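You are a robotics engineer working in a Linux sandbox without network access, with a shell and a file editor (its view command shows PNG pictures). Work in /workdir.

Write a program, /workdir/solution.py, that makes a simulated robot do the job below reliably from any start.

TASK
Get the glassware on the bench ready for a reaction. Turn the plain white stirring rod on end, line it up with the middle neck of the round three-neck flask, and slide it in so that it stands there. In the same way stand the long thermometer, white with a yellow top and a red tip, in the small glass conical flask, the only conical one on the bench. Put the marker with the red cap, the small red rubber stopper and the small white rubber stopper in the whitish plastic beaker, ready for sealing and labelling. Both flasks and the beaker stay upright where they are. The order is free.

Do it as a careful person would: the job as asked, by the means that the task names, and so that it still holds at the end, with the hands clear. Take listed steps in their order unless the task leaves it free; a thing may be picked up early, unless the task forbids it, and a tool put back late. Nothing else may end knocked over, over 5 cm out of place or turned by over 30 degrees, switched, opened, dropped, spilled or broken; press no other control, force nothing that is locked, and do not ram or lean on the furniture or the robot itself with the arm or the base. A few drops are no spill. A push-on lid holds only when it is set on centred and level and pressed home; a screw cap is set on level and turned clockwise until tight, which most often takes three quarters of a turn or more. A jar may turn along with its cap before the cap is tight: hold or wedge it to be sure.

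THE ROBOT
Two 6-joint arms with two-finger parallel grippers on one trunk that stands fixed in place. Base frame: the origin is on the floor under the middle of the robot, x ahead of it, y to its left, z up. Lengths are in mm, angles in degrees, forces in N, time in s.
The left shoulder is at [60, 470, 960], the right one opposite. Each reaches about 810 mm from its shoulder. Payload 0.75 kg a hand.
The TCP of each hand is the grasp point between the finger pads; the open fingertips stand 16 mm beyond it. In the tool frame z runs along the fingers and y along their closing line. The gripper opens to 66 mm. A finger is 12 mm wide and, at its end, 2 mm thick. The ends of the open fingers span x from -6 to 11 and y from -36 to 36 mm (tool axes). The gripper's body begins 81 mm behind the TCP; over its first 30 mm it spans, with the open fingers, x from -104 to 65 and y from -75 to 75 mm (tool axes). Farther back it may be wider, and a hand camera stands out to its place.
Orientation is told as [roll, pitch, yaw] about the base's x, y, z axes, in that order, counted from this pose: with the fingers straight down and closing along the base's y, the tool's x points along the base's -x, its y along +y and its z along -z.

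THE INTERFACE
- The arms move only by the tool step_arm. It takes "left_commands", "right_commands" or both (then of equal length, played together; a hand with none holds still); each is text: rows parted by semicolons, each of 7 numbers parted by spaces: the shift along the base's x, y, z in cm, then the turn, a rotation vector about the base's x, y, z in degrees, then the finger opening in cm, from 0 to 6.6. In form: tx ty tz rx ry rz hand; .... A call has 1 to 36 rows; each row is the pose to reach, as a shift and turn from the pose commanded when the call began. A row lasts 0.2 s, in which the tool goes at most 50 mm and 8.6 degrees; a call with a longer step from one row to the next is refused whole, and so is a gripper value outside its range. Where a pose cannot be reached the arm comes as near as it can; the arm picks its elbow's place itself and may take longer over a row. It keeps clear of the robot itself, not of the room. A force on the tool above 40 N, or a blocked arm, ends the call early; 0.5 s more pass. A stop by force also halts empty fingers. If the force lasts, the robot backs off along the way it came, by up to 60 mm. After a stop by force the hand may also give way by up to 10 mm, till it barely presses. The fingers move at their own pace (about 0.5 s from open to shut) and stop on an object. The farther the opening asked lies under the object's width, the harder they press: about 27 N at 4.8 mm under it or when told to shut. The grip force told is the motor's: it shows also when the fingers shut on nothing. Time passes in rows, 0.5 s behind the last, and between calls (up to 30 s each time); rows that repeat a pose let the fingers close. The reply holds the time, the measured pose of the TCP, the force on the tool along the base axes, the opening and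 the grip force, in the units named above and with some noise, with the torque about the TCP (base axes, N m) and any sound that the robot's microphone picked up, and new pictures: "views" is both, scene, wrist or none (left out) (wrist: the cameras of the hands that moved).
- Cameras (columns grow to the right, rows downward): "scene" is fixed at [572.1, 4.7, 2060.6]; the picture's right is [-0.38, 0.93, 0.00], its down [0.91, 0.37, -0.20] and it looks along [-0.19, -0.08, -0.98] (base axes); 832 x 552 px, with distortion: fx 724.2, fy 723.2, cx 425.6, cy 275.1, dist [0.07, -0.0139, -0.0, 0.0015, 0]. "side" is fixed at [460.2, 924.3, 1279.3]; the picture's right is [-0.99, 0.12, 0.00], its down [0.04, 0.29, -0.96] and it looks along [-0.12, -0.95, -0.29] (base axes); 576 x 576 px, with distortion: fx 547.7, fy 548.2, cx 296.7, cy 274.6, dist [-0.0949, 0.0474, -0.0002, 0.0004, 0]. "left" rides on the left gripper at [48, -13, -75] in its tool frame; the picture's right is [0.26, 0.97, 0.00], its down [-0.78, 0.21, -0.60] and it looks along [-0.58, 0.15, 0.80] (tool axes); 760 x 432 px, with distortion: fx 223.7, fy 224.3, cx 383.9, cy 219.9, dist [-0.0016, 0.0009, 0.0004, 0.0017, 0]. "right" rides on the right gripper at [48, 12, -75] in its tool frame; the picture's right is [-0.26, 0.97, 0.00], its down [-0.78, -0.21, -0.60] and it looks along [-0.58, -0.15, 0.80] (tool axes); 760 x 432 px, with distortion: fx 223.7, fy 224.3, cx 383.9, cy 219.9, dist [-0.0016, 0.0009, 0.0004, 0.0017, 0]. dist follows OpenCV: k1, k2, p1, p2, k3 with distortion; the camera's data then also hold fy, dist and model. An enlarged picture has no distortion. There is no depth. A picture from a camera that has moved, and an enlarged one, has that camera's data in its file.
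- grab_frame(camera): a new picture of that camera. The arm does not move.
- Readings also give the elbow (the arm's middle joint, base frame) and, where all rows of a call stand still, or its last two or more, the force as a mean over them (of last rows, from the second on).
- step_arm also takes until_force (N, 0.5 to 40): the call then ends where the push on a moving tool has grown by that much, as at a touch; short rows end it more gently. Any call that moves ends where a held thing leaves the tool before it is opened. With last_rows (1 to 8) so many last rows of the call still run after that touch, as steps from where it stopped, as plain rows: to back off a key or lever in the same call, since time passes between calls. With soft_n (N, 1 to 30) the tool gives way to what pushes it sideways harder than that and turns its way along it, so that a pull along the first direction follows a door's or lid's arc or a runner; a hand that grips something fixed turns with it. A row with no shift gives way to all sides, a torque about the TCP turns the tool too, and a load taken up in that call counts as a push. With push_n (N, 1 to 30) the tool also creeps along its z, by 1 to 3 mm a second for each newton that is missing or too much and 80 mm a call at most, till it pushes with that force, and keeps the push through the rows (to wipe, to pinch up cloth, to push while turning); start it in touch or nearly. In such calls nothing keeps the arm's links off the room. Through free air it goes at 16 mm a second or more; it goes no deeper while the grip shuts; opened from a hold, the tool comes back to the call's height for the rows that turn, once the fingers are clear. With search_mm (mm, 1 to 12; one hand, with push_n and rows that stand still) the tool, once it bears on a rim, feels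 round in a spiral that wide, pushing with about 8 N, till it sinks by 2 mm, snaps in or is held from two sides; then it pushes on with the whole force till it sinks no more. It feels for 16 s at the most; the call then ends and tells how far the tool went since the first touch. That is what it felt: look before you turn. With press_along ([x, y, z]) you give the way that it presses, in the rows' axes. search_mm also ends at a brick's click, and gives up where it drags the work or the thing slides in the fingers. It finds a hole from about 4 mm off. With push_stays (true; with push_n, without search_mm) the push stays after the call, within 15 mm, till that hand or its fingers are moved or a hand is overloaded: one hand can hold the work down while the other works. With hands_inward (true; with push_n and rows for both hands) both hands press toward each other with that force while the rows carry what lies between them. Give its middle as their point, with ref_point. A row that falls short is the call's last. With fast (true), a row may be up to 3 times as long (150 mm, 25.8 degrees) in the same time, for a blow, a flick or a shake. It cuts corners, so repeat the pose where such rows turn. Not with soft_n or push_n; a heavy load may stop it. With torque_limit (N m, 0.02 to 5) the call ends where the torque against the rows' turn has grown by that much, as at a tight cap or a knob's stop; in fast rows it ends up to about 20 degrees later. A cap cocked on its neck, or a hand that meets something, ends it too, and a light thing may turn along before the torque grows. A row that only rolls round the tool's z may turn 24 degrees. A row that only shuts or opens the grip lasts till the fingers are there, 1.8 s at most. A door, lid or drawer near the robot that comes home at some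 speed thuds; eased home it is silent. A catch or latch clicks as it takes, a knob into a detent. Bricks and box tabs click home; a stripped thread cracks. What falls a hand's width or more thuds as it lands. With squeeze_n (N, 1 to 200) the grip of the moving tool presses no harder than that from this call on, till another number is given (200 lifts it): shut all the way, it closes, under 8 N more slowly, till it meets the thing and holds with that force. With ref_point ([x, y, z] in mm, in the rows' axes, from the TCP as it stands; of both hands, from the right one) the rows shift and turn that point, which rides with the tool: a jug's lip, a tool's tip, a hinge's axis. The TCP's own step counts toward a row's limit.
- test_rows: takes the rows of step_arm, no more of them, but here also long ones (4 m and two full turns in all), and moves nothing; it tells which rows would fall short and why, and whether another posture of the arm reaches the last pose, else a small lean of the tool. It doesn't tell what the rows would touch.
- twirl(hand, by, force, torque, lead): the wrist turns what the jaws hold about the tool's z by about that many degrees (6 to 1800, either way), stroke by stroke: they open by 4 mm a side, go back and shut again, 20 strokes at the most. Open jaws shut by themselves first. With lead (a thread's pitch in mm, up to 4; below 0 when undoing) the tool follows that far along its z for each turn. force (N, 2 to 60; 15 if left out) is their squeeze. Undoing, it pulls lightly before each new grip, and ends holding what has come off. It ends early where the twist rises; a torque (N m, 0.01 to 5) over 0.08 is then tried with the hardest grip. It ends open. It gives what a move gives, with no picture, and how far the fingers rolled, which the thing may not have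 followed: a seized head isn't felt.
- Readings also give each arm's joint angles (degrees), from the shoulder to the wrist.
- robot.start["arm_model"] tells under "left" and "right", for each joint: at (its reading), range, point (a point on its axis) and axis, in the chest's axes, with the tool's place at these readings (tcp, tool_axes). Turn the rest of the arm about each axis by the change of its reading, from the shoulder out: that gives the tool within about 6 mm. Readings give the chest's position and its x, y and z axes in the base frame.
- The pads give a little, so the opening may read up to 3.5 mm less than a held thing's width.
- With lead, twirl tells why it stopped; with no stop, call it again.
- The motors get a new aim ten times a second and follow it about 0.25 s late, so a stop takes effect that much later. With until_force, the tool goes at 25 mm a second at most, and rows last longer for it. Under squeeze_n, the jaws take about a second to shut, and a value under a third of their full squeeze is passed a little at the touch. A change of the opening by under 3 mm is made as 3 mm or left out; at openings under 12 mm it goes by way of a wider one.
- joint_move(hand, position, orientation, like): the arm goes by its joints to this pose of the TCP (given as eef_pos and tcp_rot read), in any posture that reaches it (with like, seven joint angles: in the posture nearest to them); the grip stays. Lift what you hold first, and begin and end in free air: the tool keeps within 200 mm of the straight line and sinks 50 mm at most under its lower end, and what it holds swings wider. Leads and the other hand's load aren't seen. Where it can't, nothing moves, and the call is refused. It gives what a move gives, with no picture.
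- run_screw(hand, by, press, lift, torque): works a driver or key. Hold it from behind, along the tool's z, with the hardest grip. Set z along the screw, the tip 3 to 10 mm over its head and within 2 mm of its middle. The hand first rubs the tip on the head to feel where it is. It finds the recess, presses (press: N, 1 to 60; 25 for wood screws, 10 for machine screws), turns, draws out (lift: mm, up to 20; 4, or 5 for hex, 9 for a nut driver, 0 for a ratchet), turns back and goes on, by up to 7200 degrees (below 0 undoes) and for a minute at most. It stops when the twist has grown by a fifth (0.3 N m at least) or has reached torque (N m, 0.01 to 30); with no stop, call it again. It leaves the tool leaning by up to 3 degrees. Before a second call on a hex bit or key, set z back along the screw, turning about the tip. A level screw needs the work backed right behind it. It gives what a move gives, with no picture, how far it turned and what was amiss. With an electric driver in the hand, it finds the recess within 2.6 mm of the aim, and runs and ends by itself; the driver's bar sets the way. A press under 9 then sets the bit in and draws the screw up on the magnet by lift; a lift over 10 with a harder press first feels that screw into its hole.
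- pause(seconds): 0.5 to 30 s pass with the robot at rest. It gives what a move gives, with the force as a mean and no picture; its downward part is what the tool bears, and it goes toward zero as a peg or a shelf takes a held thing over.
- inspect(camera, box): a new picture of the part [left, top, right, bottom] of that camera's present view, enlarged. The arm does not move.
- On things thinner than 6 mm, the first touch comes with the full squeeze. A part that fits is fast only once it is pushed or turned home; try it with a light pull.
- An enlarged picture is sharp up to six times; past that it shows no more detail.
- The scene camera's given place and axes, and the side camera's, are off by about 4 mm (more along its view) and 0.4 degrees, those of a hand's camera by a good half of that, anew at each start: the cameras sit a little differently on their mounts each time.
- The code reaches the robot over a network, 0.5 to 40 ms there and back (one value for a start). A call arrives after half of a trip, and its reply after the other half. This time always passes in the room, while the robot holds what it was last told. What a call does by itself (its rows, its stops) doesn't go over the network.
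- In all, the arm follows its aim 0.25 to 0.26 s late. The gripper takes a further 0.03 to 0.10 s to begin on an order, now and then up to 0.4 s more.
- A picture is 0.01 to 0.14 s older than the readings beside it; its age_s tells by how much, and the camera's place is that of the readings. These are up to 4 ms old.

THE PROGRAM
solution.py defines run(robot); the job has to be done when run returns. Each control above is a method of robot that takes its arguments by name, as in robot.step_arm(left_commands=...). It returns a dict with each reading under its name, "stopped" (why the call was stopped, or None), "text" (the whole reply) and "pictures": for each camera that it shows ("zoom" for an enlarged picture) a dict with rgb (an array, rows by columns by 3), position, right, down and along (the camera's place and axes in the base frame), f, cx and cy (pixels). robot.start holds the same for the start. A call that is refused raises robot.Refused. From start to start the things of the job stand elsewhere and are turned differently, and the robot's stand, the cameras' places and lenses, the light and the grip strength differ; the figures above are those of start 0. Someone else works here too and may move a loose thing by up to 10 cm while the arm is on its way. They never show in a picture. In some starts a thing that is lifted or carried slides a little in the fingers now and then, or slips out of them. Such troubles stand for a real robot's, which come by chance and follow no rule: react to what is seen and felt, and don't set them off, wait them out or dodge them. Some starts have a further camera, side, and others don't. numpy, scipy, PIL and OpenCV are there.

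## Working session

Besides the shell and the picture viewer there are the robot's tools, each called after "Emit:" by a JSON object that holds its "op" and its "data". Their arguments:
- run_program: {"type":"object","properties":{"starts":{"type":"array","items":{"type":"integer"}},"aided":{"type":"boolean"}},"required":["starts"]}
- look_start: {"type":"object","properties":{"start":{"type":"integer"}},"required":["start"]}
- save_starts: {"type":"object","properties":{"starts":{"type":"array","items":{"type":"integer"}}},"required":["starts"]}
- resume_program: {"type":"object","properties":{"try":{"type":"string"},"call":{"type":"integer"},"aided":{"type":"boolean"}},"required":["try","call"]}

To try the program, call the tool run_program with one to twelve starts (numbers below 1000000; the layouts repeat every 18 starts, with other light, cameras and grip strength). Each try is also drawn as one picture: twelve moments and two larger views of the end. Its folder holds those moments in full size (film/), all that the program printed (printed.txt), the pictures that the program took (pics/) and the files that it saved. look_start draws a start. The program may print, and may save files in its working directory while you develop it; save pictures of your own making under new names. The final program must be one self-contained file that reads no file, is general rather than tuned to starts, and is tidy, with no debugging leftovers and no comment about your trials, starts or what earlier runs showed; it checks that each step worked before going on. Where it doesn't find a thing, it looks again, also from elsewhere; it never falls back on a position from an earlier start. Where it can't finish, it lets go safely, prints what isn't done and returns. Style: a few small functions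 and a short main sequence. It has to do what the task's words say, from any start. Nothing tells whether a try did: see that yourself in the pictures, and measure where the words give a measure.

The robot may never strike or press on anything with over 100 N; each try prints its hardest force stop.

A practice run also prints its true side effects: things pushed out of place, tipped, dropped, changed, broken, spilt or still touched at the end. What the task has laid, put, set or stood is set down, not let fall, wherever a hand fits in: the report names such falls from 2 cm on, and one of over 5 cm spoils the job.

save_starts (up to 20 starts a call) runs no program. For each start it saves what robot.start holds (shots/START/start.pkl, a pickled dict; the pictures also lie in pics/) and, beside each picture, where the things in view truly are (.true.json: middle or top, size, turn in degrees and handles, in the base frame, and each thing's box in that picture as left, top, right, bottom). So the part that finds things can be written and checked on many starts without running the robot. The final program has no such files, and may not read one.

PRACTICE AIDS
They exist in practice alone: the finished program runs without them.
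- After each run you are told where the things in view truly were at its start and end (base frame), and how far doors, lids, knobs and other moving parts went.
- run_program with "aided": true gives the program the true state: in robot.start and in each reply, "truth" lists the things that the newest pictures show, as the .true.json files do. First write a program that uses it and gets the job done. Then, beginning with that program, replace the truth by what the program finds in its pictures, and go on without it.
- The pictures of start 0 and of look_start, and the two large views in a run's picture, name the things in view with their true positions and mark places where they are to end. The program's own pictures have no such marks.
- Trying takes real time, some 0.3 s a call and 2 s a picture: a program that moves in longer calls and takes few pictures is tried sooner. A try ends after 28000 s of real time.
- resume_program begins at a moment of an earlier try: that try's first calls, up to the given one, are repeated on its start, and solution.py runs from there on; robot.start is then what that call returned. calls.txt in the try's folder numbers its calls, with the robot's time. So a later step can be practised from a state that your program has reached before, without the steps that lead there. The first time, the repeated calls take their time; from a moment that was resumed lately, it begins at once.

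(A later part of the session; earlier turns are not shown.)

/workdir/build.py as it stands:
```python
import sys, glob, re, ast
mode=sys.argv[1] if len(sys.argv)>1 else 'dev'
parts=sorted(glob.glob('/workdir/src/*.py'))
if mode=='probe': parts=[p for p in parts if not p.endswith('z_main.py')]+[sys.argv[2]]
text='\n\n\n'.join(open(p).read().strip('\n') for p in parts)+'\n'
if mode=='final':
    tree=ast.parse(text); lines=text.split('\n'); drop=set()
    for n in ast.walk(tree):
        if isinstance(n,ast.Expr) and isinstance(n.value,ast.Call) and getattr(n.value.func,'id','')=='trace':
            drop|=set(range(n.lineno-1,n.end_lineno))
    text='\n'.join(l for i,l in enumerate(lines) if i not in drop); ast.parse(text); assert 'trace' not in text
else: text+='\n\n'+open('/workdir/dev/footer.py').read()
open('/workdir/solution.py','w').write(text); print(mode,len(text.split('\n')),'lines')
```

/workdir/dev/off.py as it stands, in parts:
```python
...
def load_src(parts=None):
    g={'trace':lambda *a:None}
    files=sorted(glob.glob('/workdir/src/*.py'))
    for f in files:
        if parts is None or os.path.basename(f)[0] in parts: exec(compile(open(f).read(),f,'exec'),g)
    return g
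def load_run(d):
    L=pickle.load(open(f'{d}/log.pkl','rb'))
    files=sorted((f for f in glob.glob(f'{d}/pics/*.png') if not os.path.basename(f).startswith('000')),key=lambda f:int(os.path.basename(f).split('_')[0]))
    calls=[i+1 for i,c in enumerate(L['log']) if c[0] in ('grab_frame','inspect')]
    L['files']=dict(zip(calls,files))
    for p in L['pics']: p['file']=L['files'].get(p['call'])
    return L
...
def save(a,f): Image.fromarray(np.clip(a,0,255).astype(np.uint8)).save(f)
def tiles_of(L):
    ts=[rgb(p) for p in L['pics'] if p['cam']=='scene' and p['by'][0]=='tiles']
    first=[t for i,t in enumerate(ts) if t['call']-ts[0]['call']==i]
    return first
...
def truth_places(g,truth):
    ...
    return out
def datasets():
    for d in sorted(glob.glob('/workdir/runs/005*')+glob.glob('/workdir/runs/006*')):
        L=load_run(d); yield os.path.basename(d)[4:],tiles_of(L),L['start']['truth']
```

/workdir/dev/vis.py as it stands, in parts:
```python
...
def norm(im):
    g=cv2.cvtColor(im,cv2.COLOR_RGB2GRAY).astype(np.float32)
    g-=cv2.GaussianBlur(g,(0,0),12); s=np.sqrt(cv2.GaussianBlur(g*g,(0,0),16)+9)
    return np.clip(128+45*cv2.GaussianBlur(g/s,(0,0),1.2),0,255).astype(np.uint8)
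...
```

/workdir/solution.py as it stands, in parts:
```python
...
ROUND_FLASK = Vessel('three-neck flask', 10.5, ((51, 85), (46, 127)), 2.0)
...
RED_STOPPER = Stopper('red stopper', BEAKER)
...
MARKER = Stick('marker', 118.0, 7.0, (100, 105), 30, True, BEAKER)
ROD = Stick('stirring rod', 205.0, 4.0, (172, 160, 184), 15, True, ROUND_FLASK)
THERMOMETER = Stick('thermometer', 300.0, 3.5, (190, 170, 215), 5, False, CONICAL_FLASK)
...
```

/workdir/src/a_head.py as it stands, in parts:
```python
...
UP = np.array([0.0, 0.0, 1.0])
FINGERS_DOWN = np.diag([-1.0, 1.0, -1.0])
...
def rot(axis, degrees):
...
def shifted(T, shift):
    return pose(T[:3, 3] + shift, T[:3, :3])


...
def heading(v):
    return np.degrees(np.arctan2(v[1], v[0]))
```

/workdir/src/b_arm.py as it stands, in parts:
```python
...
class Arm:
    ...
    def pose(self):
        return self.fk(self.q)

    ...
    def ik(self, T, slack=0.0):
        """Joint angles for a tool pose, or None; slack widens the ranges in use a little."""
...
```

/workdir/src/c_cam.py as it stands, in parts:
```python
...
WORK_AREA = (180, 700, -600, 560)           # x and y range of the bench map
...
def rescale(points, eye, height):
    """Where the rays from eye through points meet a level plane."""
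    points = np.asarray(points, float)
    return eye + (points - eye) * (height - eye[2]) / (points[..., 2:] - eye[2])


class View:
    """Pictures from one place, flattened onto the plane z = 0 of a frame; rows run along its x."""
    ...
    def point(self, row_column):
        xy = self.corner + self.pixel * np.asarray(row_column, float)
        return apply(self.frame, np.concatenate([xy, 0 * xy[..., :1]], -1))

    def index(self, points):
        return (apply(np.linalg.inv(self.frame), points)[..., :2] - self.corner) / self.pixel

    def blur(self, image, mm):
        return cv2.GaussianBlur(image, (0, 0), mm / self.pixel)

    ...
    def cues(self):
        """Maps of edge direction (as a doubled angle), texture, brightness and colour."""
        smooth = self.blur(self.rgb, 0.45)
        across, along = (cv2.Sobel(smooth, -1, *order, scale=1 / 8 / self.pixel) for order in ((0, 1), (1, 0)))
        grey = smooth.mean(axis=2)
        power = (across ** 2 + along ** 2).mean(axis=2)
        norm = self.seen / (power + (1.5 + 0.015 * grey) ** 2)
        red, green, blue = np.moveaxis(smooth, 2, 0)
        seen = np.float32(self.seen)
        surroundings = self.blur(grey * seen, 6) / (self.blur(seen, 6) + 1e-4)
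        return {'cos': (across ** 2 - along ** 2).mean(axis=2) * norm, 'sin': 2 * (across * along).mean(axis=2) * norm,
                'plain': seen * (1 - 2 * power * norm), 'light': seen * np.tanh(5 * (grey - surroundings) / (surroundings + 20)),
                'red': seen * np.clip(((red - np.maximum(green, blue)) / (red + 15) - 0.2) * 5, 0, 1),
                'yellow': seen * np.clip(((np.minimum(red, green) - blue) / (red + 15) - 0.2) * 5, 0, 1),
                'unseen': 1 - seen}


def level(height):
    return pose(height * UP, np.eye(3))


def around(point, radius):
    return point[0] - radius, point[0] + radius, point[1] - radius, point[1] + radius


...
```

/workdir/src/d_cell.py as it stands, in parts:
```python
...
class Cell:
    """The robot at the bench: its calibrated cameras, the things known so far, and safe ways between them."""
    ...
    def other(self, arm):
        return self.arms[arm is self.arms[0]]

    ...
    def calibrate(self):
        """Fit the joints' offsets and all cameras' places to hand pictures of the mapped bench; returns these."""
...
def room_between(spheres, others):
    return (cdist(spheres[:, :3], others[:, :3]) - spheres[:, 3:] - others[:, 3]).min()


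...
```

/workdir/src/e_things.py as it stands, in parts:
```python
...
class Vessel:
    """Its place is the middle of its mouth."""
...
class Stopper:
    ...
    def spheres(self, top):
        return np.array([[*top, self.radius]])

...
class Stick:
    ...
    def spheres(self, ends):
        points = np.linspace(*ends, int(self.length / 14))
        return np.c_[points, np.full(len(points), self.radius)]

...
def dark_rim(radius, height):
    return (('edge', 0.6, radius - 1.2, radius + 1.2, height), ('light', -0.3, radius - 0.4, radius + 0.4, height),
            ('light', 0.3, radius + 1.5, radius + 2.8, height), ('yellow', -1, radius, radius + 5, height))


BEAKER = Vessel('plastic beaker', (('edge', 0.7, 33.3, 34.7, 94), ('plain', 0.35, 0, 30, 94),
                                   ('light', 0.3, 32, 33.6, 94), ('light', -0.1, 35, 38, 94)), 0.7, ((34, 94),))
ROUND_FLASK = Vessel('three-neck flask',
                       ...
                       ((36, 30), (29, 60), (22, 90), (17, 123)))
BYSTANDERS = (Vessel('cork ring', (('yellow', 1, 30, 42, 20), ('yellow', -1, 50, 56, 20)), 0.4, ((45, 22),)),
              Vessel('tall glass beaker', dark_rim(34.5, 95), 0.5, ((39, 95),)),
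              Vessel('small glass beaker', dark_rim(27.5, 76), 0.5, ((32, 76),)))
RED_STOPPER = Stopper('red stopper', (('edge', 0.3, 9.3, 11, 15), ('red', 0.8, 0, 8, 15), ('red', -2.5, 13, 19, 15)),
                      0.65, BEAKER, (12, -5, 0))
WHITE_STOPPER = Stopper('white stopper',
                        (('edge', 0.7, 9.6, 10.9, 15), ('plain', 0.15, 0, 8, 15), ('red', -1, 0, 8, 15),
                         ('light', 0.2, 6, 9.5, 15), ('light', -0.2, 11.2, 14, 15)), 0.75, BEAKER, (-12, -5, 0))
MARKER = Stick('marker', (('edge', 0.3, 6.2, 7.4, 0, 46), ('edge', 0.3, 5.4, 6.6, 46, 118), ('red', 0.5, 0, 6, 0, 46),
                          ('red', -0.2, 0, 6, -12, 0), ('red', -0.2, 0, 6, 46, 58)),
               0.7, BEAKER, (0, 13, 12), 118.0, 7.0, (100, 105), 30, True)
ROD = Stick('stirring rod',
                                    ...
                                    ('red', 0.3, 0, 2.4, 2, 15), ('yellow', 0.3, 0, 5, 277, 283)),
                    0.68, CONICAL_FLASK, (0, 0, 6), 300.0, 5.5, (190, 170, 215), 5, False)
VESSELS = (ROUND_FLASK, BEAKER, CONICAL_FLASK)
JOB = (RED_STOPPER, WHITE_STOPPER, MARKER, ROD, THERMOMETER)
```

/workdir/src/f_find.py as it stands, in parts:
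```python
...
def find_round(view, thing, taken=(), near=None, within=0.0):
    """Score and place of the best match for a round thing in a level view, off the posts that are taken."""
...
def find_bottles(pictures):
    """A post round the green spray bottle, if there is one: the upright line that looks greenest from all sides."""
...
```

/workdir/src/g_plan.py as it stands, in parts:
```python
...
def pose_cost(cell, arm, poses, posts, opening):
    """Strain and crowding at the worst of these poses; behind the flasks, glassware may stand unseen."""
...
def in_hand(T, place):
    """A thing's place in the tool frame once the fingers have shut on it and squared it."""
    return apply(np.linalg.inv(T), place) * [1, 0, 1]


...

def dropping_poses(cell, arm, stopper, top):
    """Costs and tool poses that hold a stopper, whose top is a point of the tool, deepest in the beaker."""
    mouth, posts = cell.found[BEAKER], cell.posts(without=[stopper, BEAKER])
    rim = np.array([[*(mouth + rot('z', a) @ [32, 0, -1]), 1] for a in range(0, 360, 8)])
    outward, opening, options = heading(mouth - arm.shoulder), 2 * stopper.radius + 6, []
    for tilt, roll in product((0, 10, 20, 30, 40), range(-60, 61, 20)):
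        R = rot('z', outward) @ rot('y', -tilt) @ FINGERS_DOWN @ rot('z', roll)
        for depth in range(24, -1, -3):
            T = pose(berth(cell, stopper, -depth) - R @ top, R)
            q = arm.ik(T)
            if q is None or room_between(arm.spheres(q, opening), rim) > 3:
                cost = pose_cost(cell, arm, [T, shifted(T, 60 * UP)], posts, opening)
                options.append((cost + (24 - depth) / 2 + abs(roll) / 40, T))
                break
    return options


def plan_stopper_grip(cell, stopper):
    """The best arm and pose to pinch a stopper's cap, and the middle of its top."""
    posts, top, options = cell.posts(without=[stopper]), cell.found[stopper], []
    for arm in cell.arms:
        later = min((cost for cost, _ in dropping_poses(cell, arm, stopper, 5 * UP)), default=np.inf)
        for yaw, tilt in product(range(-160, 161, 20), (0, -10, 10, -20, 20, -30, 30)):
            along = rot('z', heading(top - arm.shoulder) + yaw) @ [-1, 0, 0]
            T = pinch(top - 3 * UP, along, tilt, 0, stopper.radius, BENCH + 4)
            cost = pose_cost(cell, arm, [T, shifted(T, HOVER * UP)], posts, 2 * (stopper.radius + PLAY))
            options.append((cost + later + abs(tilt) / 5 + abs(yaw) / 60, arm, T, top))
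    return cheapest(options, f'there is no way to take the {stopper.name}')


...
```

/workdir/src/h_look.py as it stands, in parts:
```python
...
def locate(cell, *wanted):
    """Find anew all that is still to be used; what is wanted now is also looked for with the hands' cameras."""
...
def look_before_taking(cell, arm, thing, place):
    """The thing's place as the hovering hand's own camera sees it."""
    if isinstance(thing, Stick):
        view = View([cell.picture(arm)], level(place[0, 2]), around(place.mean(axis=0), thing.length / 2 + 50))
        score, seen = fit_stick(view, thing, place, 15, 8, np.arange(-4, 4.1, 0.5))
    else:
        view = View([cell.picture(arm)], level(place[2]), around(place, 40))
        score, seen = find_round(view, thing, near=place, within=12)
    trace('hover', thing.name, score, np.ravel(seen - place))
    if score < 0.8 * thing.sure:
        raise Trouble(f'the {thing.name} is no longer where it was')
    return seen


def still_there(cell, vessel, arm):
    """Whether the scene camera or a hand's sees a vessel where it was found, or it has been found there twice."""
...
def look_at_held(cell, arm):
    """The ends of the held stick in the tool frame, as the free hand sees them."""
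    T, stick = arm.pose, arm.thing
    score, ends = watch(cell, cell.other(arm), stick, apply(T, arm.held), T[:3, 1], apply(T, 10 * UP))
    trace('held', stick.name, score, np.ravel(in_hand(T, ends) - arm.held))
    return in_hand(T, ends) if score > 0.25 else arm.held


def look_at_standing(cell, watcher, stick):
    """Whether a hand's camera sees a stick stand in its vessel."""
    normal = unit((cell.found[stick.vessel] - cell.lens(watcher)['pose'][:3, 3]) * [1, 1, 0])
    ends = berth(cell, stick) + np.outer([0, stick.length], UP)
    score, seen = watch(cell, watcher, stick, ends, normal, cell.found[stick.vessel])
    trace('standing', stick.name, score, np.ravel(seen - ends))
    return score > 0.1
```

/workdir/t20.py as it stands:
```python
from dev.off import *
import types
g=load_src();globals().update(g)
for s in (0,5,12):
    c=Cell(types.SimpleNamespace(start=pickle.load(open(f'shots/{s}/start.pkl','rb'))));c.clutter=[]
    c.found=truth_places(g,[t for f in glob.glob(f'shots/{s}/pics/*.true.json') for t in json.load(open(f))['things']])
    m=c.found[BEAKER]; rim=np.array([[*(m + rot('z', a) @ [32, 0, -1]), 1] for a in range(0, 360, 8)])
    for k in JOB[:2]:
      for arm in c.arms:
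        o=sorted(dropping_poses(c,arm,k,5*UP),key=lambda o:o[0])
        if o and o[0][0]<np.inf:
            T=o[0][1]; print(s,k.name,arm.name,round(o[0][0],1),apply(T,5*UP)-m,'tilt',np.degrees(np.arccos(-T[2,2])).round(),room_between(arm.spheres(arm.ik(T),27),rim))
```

```bash
cd /workdir && python3 - <<'E'
def sub(f,a,b):
    s=open(f).read(); assert s.count(a)==1,(f,a,s.count(a)); open(f,'w').write(s.replace(a,b))
f='src/g_plan.py'
s=open(f).read()
a=s.index("def dropping_poses("); b=s.index("def plan_stopper_grip")
s=s[:a]+'''def dropping_poses(cell, arm, stopper, top):
    """Costs and tool poses that hold a stopper, whose top is a point of the tool, deep in the beaker."""
    mouth, posts = cell.found[BEAKER], cell.posts(without=[stopper, BEAKER])
    wall = np.array([[*(mouth + rot('z', a) @ [32, 0, -z]), 1] for a, z in product(range(0, 360, 9), range(1, 30, 5))])
    outward, opening, options = heading(mouth - arm.shoulder), 2 * stopper.radius + 6, []
    for tilt, roll, share in product((0, 10, 20, 30, 40), range(-60, 61, 30), (1, 0.5, 0)):
        R = rot('z', outward) @ rot('y', -tilt) @ FINGERS_DOWN @ rot('z', roll)
        for depth in range(15, -1, -3):
            T = pose(mouth + share * np.array(stopper.berth) - depth * UP - R @ top, R)
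            q = arm.ik(T)
            if q is None or room_between(arm.spheres(q, opening), wall) > 3:
                cost = pose_cost(cell, arm, [T, shifted(T, 60 * UP)], posts, opening)
                options.append((cost + (15 - depth) / 2 + abs(roll) / 40 + 7 * (1 - share), T))
                break
    return options


'''+s[b:]
open(f,'w').write(s)
f='src/e_things.py'
sub(f,"(12, -5, 0)","(3, 11, 0)"); sub(f,"(-12, -5, 0)","(3, -11, 0)"); sub(f,"(0, 13, 12)","(-13, 0, 12)")
E
python3 t20.py; (timeout 550 python3 -m dev.mock 0 8 0 1 > v/m0.txt 2>&1 & timeout 550 python3 -m dev.mock 9 17 0 1 > v/m1.txt 2>&1; wait); cat v/m0.txt v/m1.txt | uniq | cut -c1-200
```

```text
0 red stopper left 18.2 [0. 0. 0.] tilt 30.0 4.842310778390087
0 red stopper right 12.9 [ 3. 11.  0.] tilt 30.0 3.228677250665375
0 white stopper left 13.1 [  3. -11.   0.] tilt 30.0 3.240196108534181
0 white stopper right 18.0 [0. 0. 0.] tilt 30.0 4.841650549809025
5 red stopper left 12.1 [ 0.  0. -6.] tilt 20.0 3.734465320111279
5 red stopper right 13.2 [ 3. 11.  0.] tilt 30.0 3.1035485652278227
5 white stopper left 8.2 [  3. -11.   0.] tilt 30.0 3.4076468565320193
5 white stopper right 18.2 [0. 0. 0.] tilt 30.0 4.865483299698309
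12 red stopper left 14.6 [0. 0. 0.] tilt 30.0 4.845041258250817
12 red stopper right 13.9 [ 1.5  5.5 -3. ] tilt 30.0 3.447388097311138
12 white stopper left 9.5 [  3. -11.   0.] tilt 30.0 3.2695312165391366
12 white stopper right 18.4 [0. 0. 0.] tilt 30.0 4.853542273180465
0 0  | 18 18 | 14 13 | 7 3 7 | 11 1 13 | 2 1 13 t463 cpu8 [35.  5.] []
1 0  | 16 15 | 8 8 | 15 3 6 | 11 1 12 | 2 1 11 t467 cpu6 [35.  5.] []
2 0  | 12 11 | 10 8 | 9 2 11 | 2 1 12 | 2 1 8 t477 cpu7 [32.  5.] ['mark.tr conica 9', 'mark.sl conica 3']
3 0  | 10 8 | 9 7 | 6 5 7 | 3 1 14 | 2 1 11 t470 cpu6 [38.  6.] []
4 0  | 17 13 | 18 6 | 4 3 7 | 2 1 13 | 3 1 12 t470 cpu6 [30.  5.] ['whit.tr plasti 10']
5 0  | 15 12 | 8 8 | 4 3 9 | 2 1 14 | 4 1 14 t472 cpu7 [28.  5.] []
6 0  | 26 8 | 8 8 | 15 5 7 | 2 1 14 | 2 1 12 t467 cpu6 [34.  5.] ['red .tr plasti 13', 'mark.tr conica 19']
7 0  | 17 17 | 17 11 | 4 3 8 | 2 1 14 | 2 1 14 t468 cpu7 [34.  5.] ['whit.tr three- 19']
8 0  | 26 19 | 19 19 | 7 3 7 | 18 3 13 | 2 1 14 t486 cpu7 [35.  5.] ['red .tr plasti 17', 'stir.tr three- 18']
0 1 plast | 18 18 | 14 13 | 18 8 6 | 11 1 13 | 2 1 13 t460 cpu6 [35.  5.] []
1 1 conic | 16 15 | 8 8 | 16 2 7 | 11 1 12 | 6 1 11 t473 cpu6 [33.  5.] []
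2 1 therm | 12 11 | 10 8 | 9 2 11 | 2 1 12 | 2 1 8 t477 cpu7 [32.  5.] ['mark.tr conica 9', 'mark.sl conica 3']
3 1 stirr | 10 8 | 9 7 | 6 5 7 | 2 1 14 | 2 1 11 t470 cpu6 [38.  6.] []
4 1 therm | 17 13 | 18 6 | 4 3 7 | 2 1 13 | 3 1 12 t469 cpu6 [30.  5.] ['whit.tr plasti 10']
5 1 white | 15 12 | 9 8 | 4 3 9 | 2 1 14 | 4 1 14 t473 cpu7 [30.  5.] []
6 1 stirr | 26 8 | 8 8 | 15 5 7 | 2 1 14 | 2 1 12 t468 cpu8 [34.  5.] ['red .tr plasti 13', 'mark.tr conica 19']
7 1 therm | 17 17 | 17 11 | 4 3 8 | 2 1 14 | 2 1 14 t468 cpu7 [33.  5.] ['whit.tr three- 19']
Trouble: there is no way to take the red stopper.
Not done: the red stopper is not in the plastic beaker.
8 1 plast | | | | | 9 8 | 7 3 7 | 18 3 13 | 2 1 14 t440 cpu7 [32.  5.] ['stir.tr three- 18']
9 0  | 20 18 | 13 13 | 4 3 10 | 2 1 13 | 2 1 12 t468 cpu6 [35.  5.] []
10 0  | 23 6 | 17 10 | 4 3 7 | 2 1 13 | 3 2 10 t471 cpu6 [31.  5.] []
11 0  | 28 14 | 10 10 | 4 3 7 | 7 1 10 | 8 1 11 t471 cpu6 [32.  5.] ['red .tr three- 5', 'red .sl three- 5', 'ther.tr small 9', 'ther.sl small 4']
12 0  | 21 14 | 10 9 | 6 3 7 | 2 1 14 | 2 1 12 t464 cpu6 [28.  5.] ['red .tr three- 16', 'stir.tr three- 17']
13 0  | 10 8 | 6 6 | 8 3 7 | 2 1 14 | 2 1 11 t467 cpu7 [28.  5.] ['red .tr plasti 18', 'mark.tr conica 17']
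14 0  | 18 13 | 14 8 | 12 2 10 | 5 1 14 | 2 1 14 t466 cpu6 [30.  5.] []
15 0  | 17 4 | 15 4 | 4 3 7 | 12 1 12 | 2 1 12 t464 cpu7 [33.  5.] ['red .tr plasti 19', 'whit.tr three- 14']
16 0  | 12 12 | 8 8 | 4 3 9 | 3 1 10 | 2 1 14 t469 cpu7 [31.  5.] []
17 0  | 11 11 | 7 7 | 4 3 7 | 2 1 14 | 2 1 9 t474 cpu7 [28.  5.] []
9 1 stirr | 20 18 | 13 13 | 4 3 10 | 4 1 13 | 2 1 12 t472 cpu6 [35.  5.] ['stir.tr three- 14']
10 1 therm | 23 6 | 17 10 | 4 3 7 | 2 1 13 | 3 2 10 t471 cpu6 [31.  5.] []
11 1 stirr | 28 14 | 10 10 | 4 3 7 | 2 1 10 | 8 1 11 t471 cpu7 [32.  5.] ['red .tr three- 5', 'red .sl three- 5', 'ther.tr small 9', 'ther.sl small 4']
12 1 white | 21 13 | 11 9 | 6 3 7 | 2 1 14 | 2 1 12 t472 cpu6 [33.  5.] ['red .tr three- 12', 'stir.tr three- 17']
13 1 conic | 10 8 | 6 6 | 4 3 7 | 2 1 14 | 2 1 10 t468 cpu8 [30.  5.] ['red .tr plasti 18']
14 1 white | 18 13 | 15 6 | 12 2 10 | 5 1 14 | 2 1 14 t462 cpu6 [30.  5.] ['whit.tr three- 19']
15 1 therm | 17 4 | 15 4 | 4 3 7 | 12 1 12 | 2 1 12 t464 cpu7 [33.  5.] ['red .tr plasti 19', 'whit.tr three- 14']
Trouble: there is no way to take the white stopper.
Not done: the white stopper is not in the plastic beaker.
16 1 white | 12 12 | | | | | 4 3 9 | 3 1 10 | 2 1 14 t422 cpu7 [31.  5.] []
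17 1 red s | 11 11 | 7 7 | 4 3 7 | 2 1 14 | 2 1 9 t473 cpu7 [30.  5.] []
```

```bash
cd /workdir && cat > t21.py <<'E'
from dev.off import *
import types,time,resource
cv2.setNumThreads(1)
g=load_src();globals().update(g)
g['trace']=lambda *a:print('  ',*[round(float(x),2) if isinstance(x,(float,np.floating)) else x for x in a])
for run in ('runs/005_start2','runs/005_start0'):
    L=load_run(run); start=pickle.load(open(f'shots/{run[-1]}/start.pkl','rb'))
    c=Cell(types.SimpleNamespace(start=start)); tiles=tiles_of(L)
    cal=[p for p in L['pics'] if p['by'][0]=='calibrate']; cur={}
    def setarms(p):
        for a in c.arms: a.read=p['arms'][a.name]['q']-(a.offsets if p['call']>50 else 0)
    def lookouts():
        for p in cal: setarms(p); cur['p']=p; yield c.arms[p['cam']=='right']
    c.lookouts=lookouts; c.tiles=lambda arm=None:[dict(t,pose=c.scene_pose) for t in tiles]; c.picture=lambda arm=None:rgb(cur['p'])
    t=time.process_time(); pics=c.calibrate(); print(time.process_time()-t); c.clutter=find_bottles(pics)
    t=time.process_time(); locate(c,RED_STOPPER); print(time.process_time()-t,resource.getrusage(0).ru_maxrss//1024)
    hov=[p for p in L['pics'] if p['by'][0]=='pick' and p['arms'][p['cam']]['opening']>60]
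    for p,k in zip(hov,JOB):
        cur['p']=p; look_before_taking(c,c.arms[0],k,c.found[k])
        for d in ([30,0,0],[0,-30,0],[-40,40,0]):
            try: look_before_taking(c,c.arms[0],k,c.found[k]+d)
            except Trouble: pass
    if run[-1]=='0': break
    for k,call in ((MARKER,149),(ROD,203),(THERMOMETER,259)):
        p=[p for p in L['pics'] if p['call']==call][0]; ps=[p for p in L['pics'] if p['call']==call+1][0]; setarms(p)
        w=c.arms[p['cam']=='right']; arm=c.other(w)
        c.close_up=lambda pts,a=None: rgb(p if a else ps)
        still_there(c,k.vessel,w)
        T=arm.pose; g0=T[:3,3]+T[:3,2]*11; hold={MARKER:105,ROD:172,THERMOMETER:190}[k]
        arm.thing=k; arm.held=in_hand(T,np.array([g0-hold*UP,g0+(k.length-hold)*UP])); t=time.process_time(); look_at_held(c,arm)
        p=[q for q in L['pics'] if q['call']==call+20][0]; look_at_standing(c,w,k); print(time.process_time()-t)
E
python3 t21.py 2>&1 | cut -c1-170
```

```text
   calibrated 14 [80, 80, 80, 80, 80, 80, 80, 80, 80, 80, 80, 80, 80, 80] 0.43 [-2.32 -4.    8.22 -0.19 -0.21  0.16 -0.39  0.12  0.02  0.71  1.4   1.36 -0.14  0.1   5.02 
29.2938492
   bottle 2.64 [534. 438. 890.]
   survey three-neck flask 0.88 [ 462.8   89.5 1007. ]
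   survey plastic beaker 1.07 [280.1   3.4 974. ]
   survey conical flask 0.97 [ 323.5 -100.9 1003. ]
   survey cork ring 0.14 [ 527.2 -515.3  902. ]
   survey tall glass beaker 0.79 [ 552.4 -182.1  975. ]
   survey small glass beaker 0.77 [ 562.9 -281.5  956. ]
   survey red stopper 1.08 [233.2  81.1 895. ]
   survey white stopper 1.11 [355.7  56.6 895. ]
   survey marker 1.01 [ 274.06 -163.01  885.    391.74 -171.64  885.  ]
   survey stirring rod 1.07 [318.27  89.3  885.   365.29 288.83 885.  ]
   survey thermometer 0.97 [ 339.88 -533.33  885.    331.57 -233.45  885.  ]
10.304434856000004 261
   hover red stopper 1.08 [-0.4  0.2  0. ]
   hover red stopper 0.06 [-1.6 -7.6  0. ]
   hover red stopper 0.08 [ 2.  -2.2  0. ]
   hover red stopper 0.06 [  6.2 -10.    0. ]
   hover white stopper 1.13 [0.8 0.2 0. ]
   hover white stopper 0.26 [-5.2 -1.   0. ]
   hover white stopper 0.13 [-11.2  -3.4   0. ]
   hover white stopper 0.28 [3.8 2.6 0. ]
   hover marker 1.0 [0.13 1.8  0.   0.13 1.8  0.  ]
   hover marker 0.62 [-15.    0.5   0.  -15.    0.5   0. ]
   hover marker 0.09 [-14.79   5.16   0.   -14.61   8.24   0.  ]
   hover marker 0.38 [-13.85  10.35   0.   -14.6    3.18   0.  ]
   hover stirring rod 0.83 [-1.75  1.66  0.   -0.01  1.24  0.  ]
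   hover stirring rod 0.36 [ -3.01 -11.89   0.    10.79 -15.66   0.  ]
   hover stirring rod 0.6 [-4.88 16.63  0.   -3.14 16.22  0.  ]
   hover stirring rod 0.27 [ -0.87 -11.6    0.     4.34 -12.9    0.  ]
   hover thermometer 0.66 [-1.32  4.17  0.   -1.32  4.17  0.  ]
   hover thermometer 0.25 [ 16.22 -13.95   0.     0.53 -14.8    0.  ]
   hover thermometer 0.45 [-0.47 -4.81  0.   -0.47 -4.81  0.  ]
   hover thermometer 0.21 [ -5.71 -15.14   0.    15.23 -15.29   0.  ]
   there plastic beaker 0.96 [2.8 1.  0. ]
   held marker 0.78 [1.67 0.   8.63 5.12 0.   3.02]
   standing marker 0.51 [-8.96 -6.28 28.15 29.11 20.4  18.61]
1.5695059600000008
   there three-neck flask 0.62 [0.4 0.4 0. ]
   held stirring rod 0.55 [ 4.04  0.    1.25  4.41  0.   -0.86]
   standing stirring rod 0.31 [  9.   -13.13 -10.75   2.93  -4.28 -11.03]
1.5237941780000028
   there conical flask 0.89 [0.4 0.4 0. ]
   held thermometer 0.61 [-2.52  0.    7.4  -2.45  0.    1.12]
   standing thermometer 0.49 [ 22.37  15.05   6.13 -44.57 -29.99  -4.92]
1.9013611520000069
   calibrated 14 [80, 80, 80, 45, 74, 80, 57, 80, 80, 80, 80, 80, 80, 80] 0.41 [ 2.21  5.97 -0.81  0.19  0.44  0.2  -0.43  0.27 -0.37  1.28 -1.58  3.2   1.32 -1.73 -2.68 
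23.901653365
   bottle 2.31 [642. 486. 890.]
   survey three-neck flask 0.99 [ 576.2  141.3 1007. ]
   survey plastic beaker 0.84 [458.6  -0.8 974. ]
   survey conical flask 1.01 [ 523.7 -121.9 1003. ]
   survey cork ring 0.15 [ 639.2 -465.6  902. ]
   survey tall glass beaker 0.55 [ 665.8 -131.7  975. ]
   survey small glass beaker 0.55 [576.9  47.5 956. ]
   survey red stopper 1.08 [363.4 132.2 895. ]
   survey white stopper 0.99 [343.1  34.9 895. ]
   survey marker 1.01 [ 360.15  -99.5   885.    370.48 -217.05  885.  ]
   survey stirring rod 0.95 [519.41 216.06 885.   577.36 412.7  885.  ]
   survey thermometer 0.92 [ 352.36 -234.61  885.    540.52 -468.27  885.  ]
9.494911583000004 286
   hover red stopper 1.07 [-1.   1.4  0. ]
   hover red stopper 0.06 [-1.  -5.2  0. ]
   hover red stopper 0.06 [-9.4 -2.8  0. ]
   hover red stopper 0.13 [11.6  0.8  0. ]
   hover white stopper 1.09 [-0.4  0.2  0. ]
   hover white stopper 0.17 [-6.4 -8.8  0. ]
   hover white stopper 0.17 [-9.4  2.   0. ]
   hover white stopper 0.15 [-6.4  1.4  0. ]
   hover marker 0.85 [-0.51 -0.05  0.    0.51  0.05  0.  ]
   hover marker 0.16 [ -5.32 -15.34   0.    -8.4  -15.57   0.  ]
   hover marker 0.52 [  1.78 -14.84   0.     6.9  -14.28   0.  ]
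   hover marker 0.33 [-1.48 10.92  0.   -9.7  10.49  0.  ]
   hover stirring rod 0.75 [0.51 1.73 0.   0.51 1.73 0.  ]
   hover stirring rod 0.38 [14.28  0.9   0.    0.42  4.46  0.  ]
   hover stirring rod 0.59 [-1.23 15.88  0.   -4.67 16.87  0.  ]
   hover stirring rod 0.23 [ 4.3  14.16  0.   -9.56 17.72  0.  ]
```

```bash
cd /workdir && cat > t22.py <<'E'
from dev.off import *
cv2.setNumThreads(1)
g=load_src();globals().update(g)
for name,tiles,truth in datasets():
    pl=truth_places(g,truth); o=pl[ROUND_FLASK]
    V=View(tiles,level(885),WORK_AREA,0.7); out=[]
    taken=[p for k in VESSELS for p in k.posts(pl[k])]
    cork=Vessel('cork',(('red',0.7,30,42,18),('yellow',0.7,30,42,18),('red',-1,50,56,18),('yellow',-1,50,56,18)),0.2,((45,22),))
    for k,d in zip((cork,)+BYSTANDERS[1:],([0,-90],[90,-270],[100,-370])):
        s,p=find_round(V,k,taken); out.append(f'{s:.2f} {np.linalg.norm(p[:2]-o[:2]-d):4.0f}'); taken+=k.posts(p)
    print(name,o[:2],' | '.join(out))
E
python3 t22.py
```

```text
start0 [570. 140.] 0.14  348 | 0.52   14 | 0.55  283
start2 [470.  90.] 0.16    7 | 0.81    6 | 0.75    6
start109 [470. 190.] 0.23    5 | 0.74    5 | 0.74    6
start111 [470. 190.] 0.14  301 | 0.78   10 | 0.80  271
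start112 [570. 140.] 0.14  347 | 0.47    7 | 0.67  287
start113 [520. 190.] 0.17    5 | 0.77    3 | 0.81    3
start114 [570. 190.] 0.19    9 | 0.79    9 | 0.70    9
start115 [570. 190.] 0.13  231 | 0.49    7 | 0.78  276
start116 [570.  90.] 0.14  211 | 0.50    7 | 0.79  291
start118 [570. 140.] 0.26    5 | 0.64    6 | 0.54    6
start119 [470.  90.] 0.20    8 | 0.81   10 | 0.74   11
start120 [570. 190.] 0.31    9 | 0.46    6 | 0.45    7
```

```bash
cd /workdir && cat > t22.py <<'E'
from dev.off import *
cv2.setNumThreads(1)
g=load_src();globals().update(g)
ims=[]
for name,tiles,truth in datasets():
    pl=truth_places(g,truth); o=pl[ROUND_FLASK]-[0,90,0]
    V=View(tiles,level(900),around(o,70),0.7); r,gr,b=np.moveaxis(V.blur(V.rgb,1),2,0); d=np.linalg.norm(V.point(np.moveaxis(np.indices(r.shape),0,-1))[...,:2]-o[:2],axis=2)
    ring=(d>32)&(d<39); bg=(d>55)&(V.seen>0)
    f=lambda a:np.r_[np.percentile(a[ring],[25,50]),np.percentile(a[bg],[50,95])]
    print(name,np.median(V.rgb[ring],axis=0),'warm',f((r-b)/(r+15)),'yel',f((np.minimum(r,gr)-b)/(r+15))); ims.append(V.rgb)
save(np.vstack([np.hstack(ims[:6]),np.hstack(ims[6:])]),'v/a.png')
E
python3 t22.py
```

```text
start0 [167. 156. 127.] warm [-0.07  0.09 -0.06 -0.02] yel [-0.07  0.05 -0.06 -0.02]
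start2 [161.02 122.13  87.  ] warm [ 0.39  0.44 -0.02  0.02] yel [ 0.19  0.21 -0.02  0.01]
start109 [195.74 144.76  99.22] warm [0.46 0.47 0.03 0.07] yel [0.22 0.23 0.   0.02]
start111 [169.   130.25  96.  ] warm [ 0.3   0.41 -0.06  0.01] yel [ 0.15  0.2  -0.06 -0.01]
start112 [177.47 138.03  99.52] warm [ 0.41  0.43 -0.05 -0.01] yel [ 0.21  0.22 -0.05 -0.01]
start113 [187.77 145.    97.  ] warm [ 0.43  0.45 -0.02  0.03] yel [ 0.23  0.24 -0.02  0.02]
start114 [179.41 136.42  97.51] warm [0.32 0.44 0.02 0.06] yel [0.15 0.22 0.01 0.03]
start115 [168.47 134.59 100.  ] warm [ 0.37  0.38 -0.15 -0.08] yel [ 0.18  0.2  -0.15 -0.08]
start116 [196.35 154.   116.4 ] warm [ 0.38  0.4  -0.07 -0.03] yel [ 0.19  0.2  -0.07 -0.03]
start118 [193.96 140.56  98.15] warm [0.46 0.48 0.05 0.08] yel [0.21 0.22 0.01 0.03]
start119 [142.01 102.    71.  ] warm [0.42 0.46 0.01 0.06] yel [ 0.18  0.21 -0.02  0.02]
start120 [199.58 149.29  99.01] warm [0.42 0.48 0.06 0.11] yel [0.21 0.24 0.04 0.07]
```

View /workdir/v/a.png

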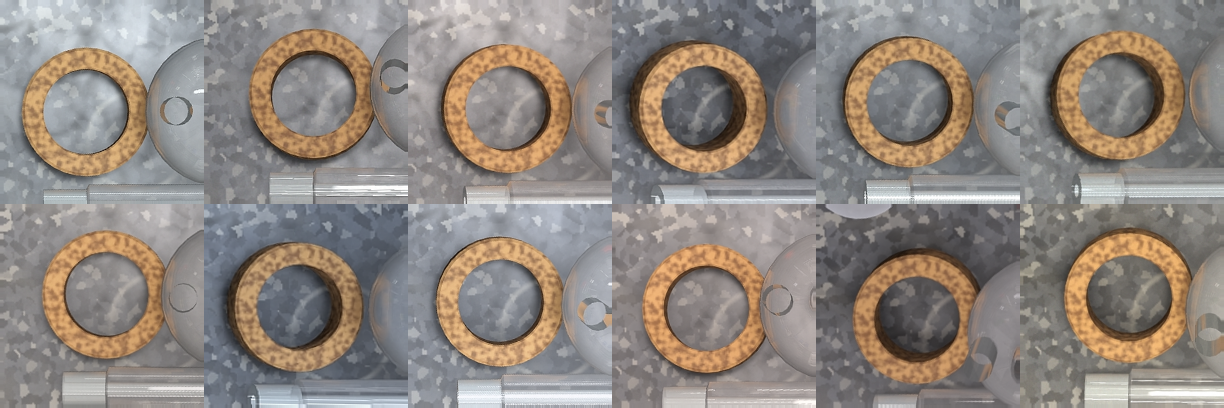

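```bash
cd /workdir && python3 - <<'E'
def sub(f,a,b):
    s=open(f).read(); assert s.count(a)==1,(f,a,s.count(a)); open(f,'w').write(s.replace(a,b))
sub('src/c_cam.py',"- blue) / (red + 15) - 0.2) * 5, 0, 1),\n","- blue) / (red + 15) - 0.13) * 6, 0, 1),\n")
sub('src/e_things.py',"(('yellow', 1, 30, 42, 20), ('yellow', -1, 50, 56, 20)), 0.4,","(('yellow', 1, 32, 43, 22), ('edge', 0.6, 44, 46, 22)), 0.55,")
sub('src/e_things.py',"dark_rim(34.5, 95), 0.5","dark_rim(34.5, 95), 0.45"); sub('src/e_things.py',"dark_rim(27.5, 76), 0.5","dark_rim(27.5, 76), 0.45")
sub('src/h_look.py',"    if score < 0.8 * thing.sure:\n","    if score < 0.75 * thing.sure or np.abs(seen - place).max() > 10:\n")
E
cat > t14.py <<'E'
from dev.off import *
import time,resource,copy
cv2.setNumThreads(1)
g=load_src();globals().update(g)
def erase(V,k,p):
    W=copy.copy(V); m=np.ones(V.seen.shape,np.uint8)
    if isinstance(k,Stick): a,b=V.index(p)[:,::-1].astype(int); cv2.line(m,a,b,0,int(22/V.pixel))
    else:
        for z in (880,(880+p[2])/2,p[2]):
            c=V.index(rescale(np.r_[p[:2],z],V.eye,885))[::-1].astype(int); cv2.circle(m,c,int((getattr(k,'radius',0) or k.shape[0][0]+3)*1.2/V.pixel),0,-1)
    W.cues={n:c*m for n,c in V.cues.items()}; return W
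ALL=VESSELS+BYSTANDERS+JOB
print([k.name[:12] for k in ALL])
for name,tiles,truth in datasets(*sys.argv[1:]):
    pl=truth_places(g,truth);t=time.time()
    V=View(tiles,level(885),WORK_AREA,0.7); V.cues; out=[];tt=time.time()-t
    taken=[(pl[ROUND_FLASK][0]+9145,0,9000,1100)]
    for k in ALL:
        f=find_stick if isinstance(k,Stick) else find_round
        t=time.time(); s,p=f(V,k,taken); tt+=time.time()-t
        if isinstance(k,Stick): e=min(np.linalg.norm(p-pl[k],axis=1).max(),np.linalg.norm(p[::-1]-pl[k],axis=1).max() if k.reversible else 999)
        else:
            ref=pl[k] if k in pl else pl[ROUND_FLASK]+([0,-90,0],[90,-270,0],[100,-370,0])[BYSTANDERS.index(k)]; e=np.linalg.norm((p-ref)[:2])
        s2,p2=f(erase(V,k,p),k,taken)
        if s>k.sure: taken+=k.posts(p)
        out.append(f'{s*100:3.0f}>{s2*100:2.0f}'+('!' if e>18 else ' '))
    print(name.ljust(9),' '.join(out),f'{tt:.1f}s',flush=True)
E
python3 - <<'E'
s=open('/workdir/dev/off.py').read()
s=s.replace("def datasets():\n    for d in sorted(glob.glob('/workdir/runs/005*')+glob.glob('/workdir/runs/006*')):","def datasets(*pre):\n    for d in sorted(d for p in pre or ('005','006') for d in glob.glob(f'/workdir/runs/{p}*')):")
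open('/workdir/dev/off.py','w').write(s)
E
python3 t14.py
```

```text
['three-neck f', 'plastic beak', 'conical flas', 'cork ring', 'tall glass b', 'small glass ', 'red stopper', 'white stoppe', 'marker', 'stirring rod', 'thermometer']
start0     99>59   85>54   98>34  105>54   52>29   45>25  108>49   99>50  101>55   96>66   96>50  8.9s
start2     89>48  111>72   93>49  101>31   81>28   75>26  108>46  110>52  101>48  104>72   99>43  9.7s
start109   98>50   89>51  105>39  110>32   74>26   74>26  108>47   98>47  102>55  110>61   98>50  9.7s
start111  105>45  114>72   82>46   98>27   78>29   79>24  108>47  117>43  100>72  100>73   96>58  9.1s
start112  104>58   92>48  112>30  105>28   47>25   48>24  108>46  103>43  103>55  101>65   94>50  8.6s
start113   94>61  100>68  108>47  115>27   77>27   81>26  108>50  116>45  103>57  109>75   96>54  8.2s
start114   94>48   91>71   93>33  101>81   79>27   70>28  109>46   96>42  100>56   96>63   97>50  9.6s
start115  103>52  102>63  100>42   91>23   49>27   47>25  107>45  118>43  101>52   97>64   90>50  11.2s
start116   99>67   90>46  106>35   95>30   50>26   50>23  108>49  109>49  103>58  112>56   99>59  8.8s
start118   90>55  118>58  103>47   98>81   64>28   54>27  108>44  110>46  100>57  100>64   97>50  7.7s
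start119  105>46  118>74   72>42   90>54   81>30   74>26  108>51  117>58   98>56   95>72   97>64  13.1s
start120  107>59  113>69   88>33  117>95   46>27   45>24  109>47  110>51   99>58  100>86   99>58  12.8s
```

```bash
cd /workdir && python3 - <<'E'
def sub(f,a,b):
    s=open(f).read(); assert s.count(a)==1,(f,a,s.count(a)); open(f,'w').write(s.replace(a,b))
f='src/e_things.py'
sub(f,"94)), 0.7, ((34, 94),))","94)), 0.76, ((34, 94),))"); sub(f,"0.7, BEAKER, (-13","0.76, BEAKER, (-13"); sub(f,"0.68, CONICAL","0.7, CONICAL")
sub('src/h_look.py',"score < 0.75 * thing.sure or","score < 0.7 * thing.sure or")
E
python3 build.py dev && python3 -m pyflakes solution.py 2>&1 | head
```

```text
dev 1173 lines
python3.13: No module named pyflakes
```

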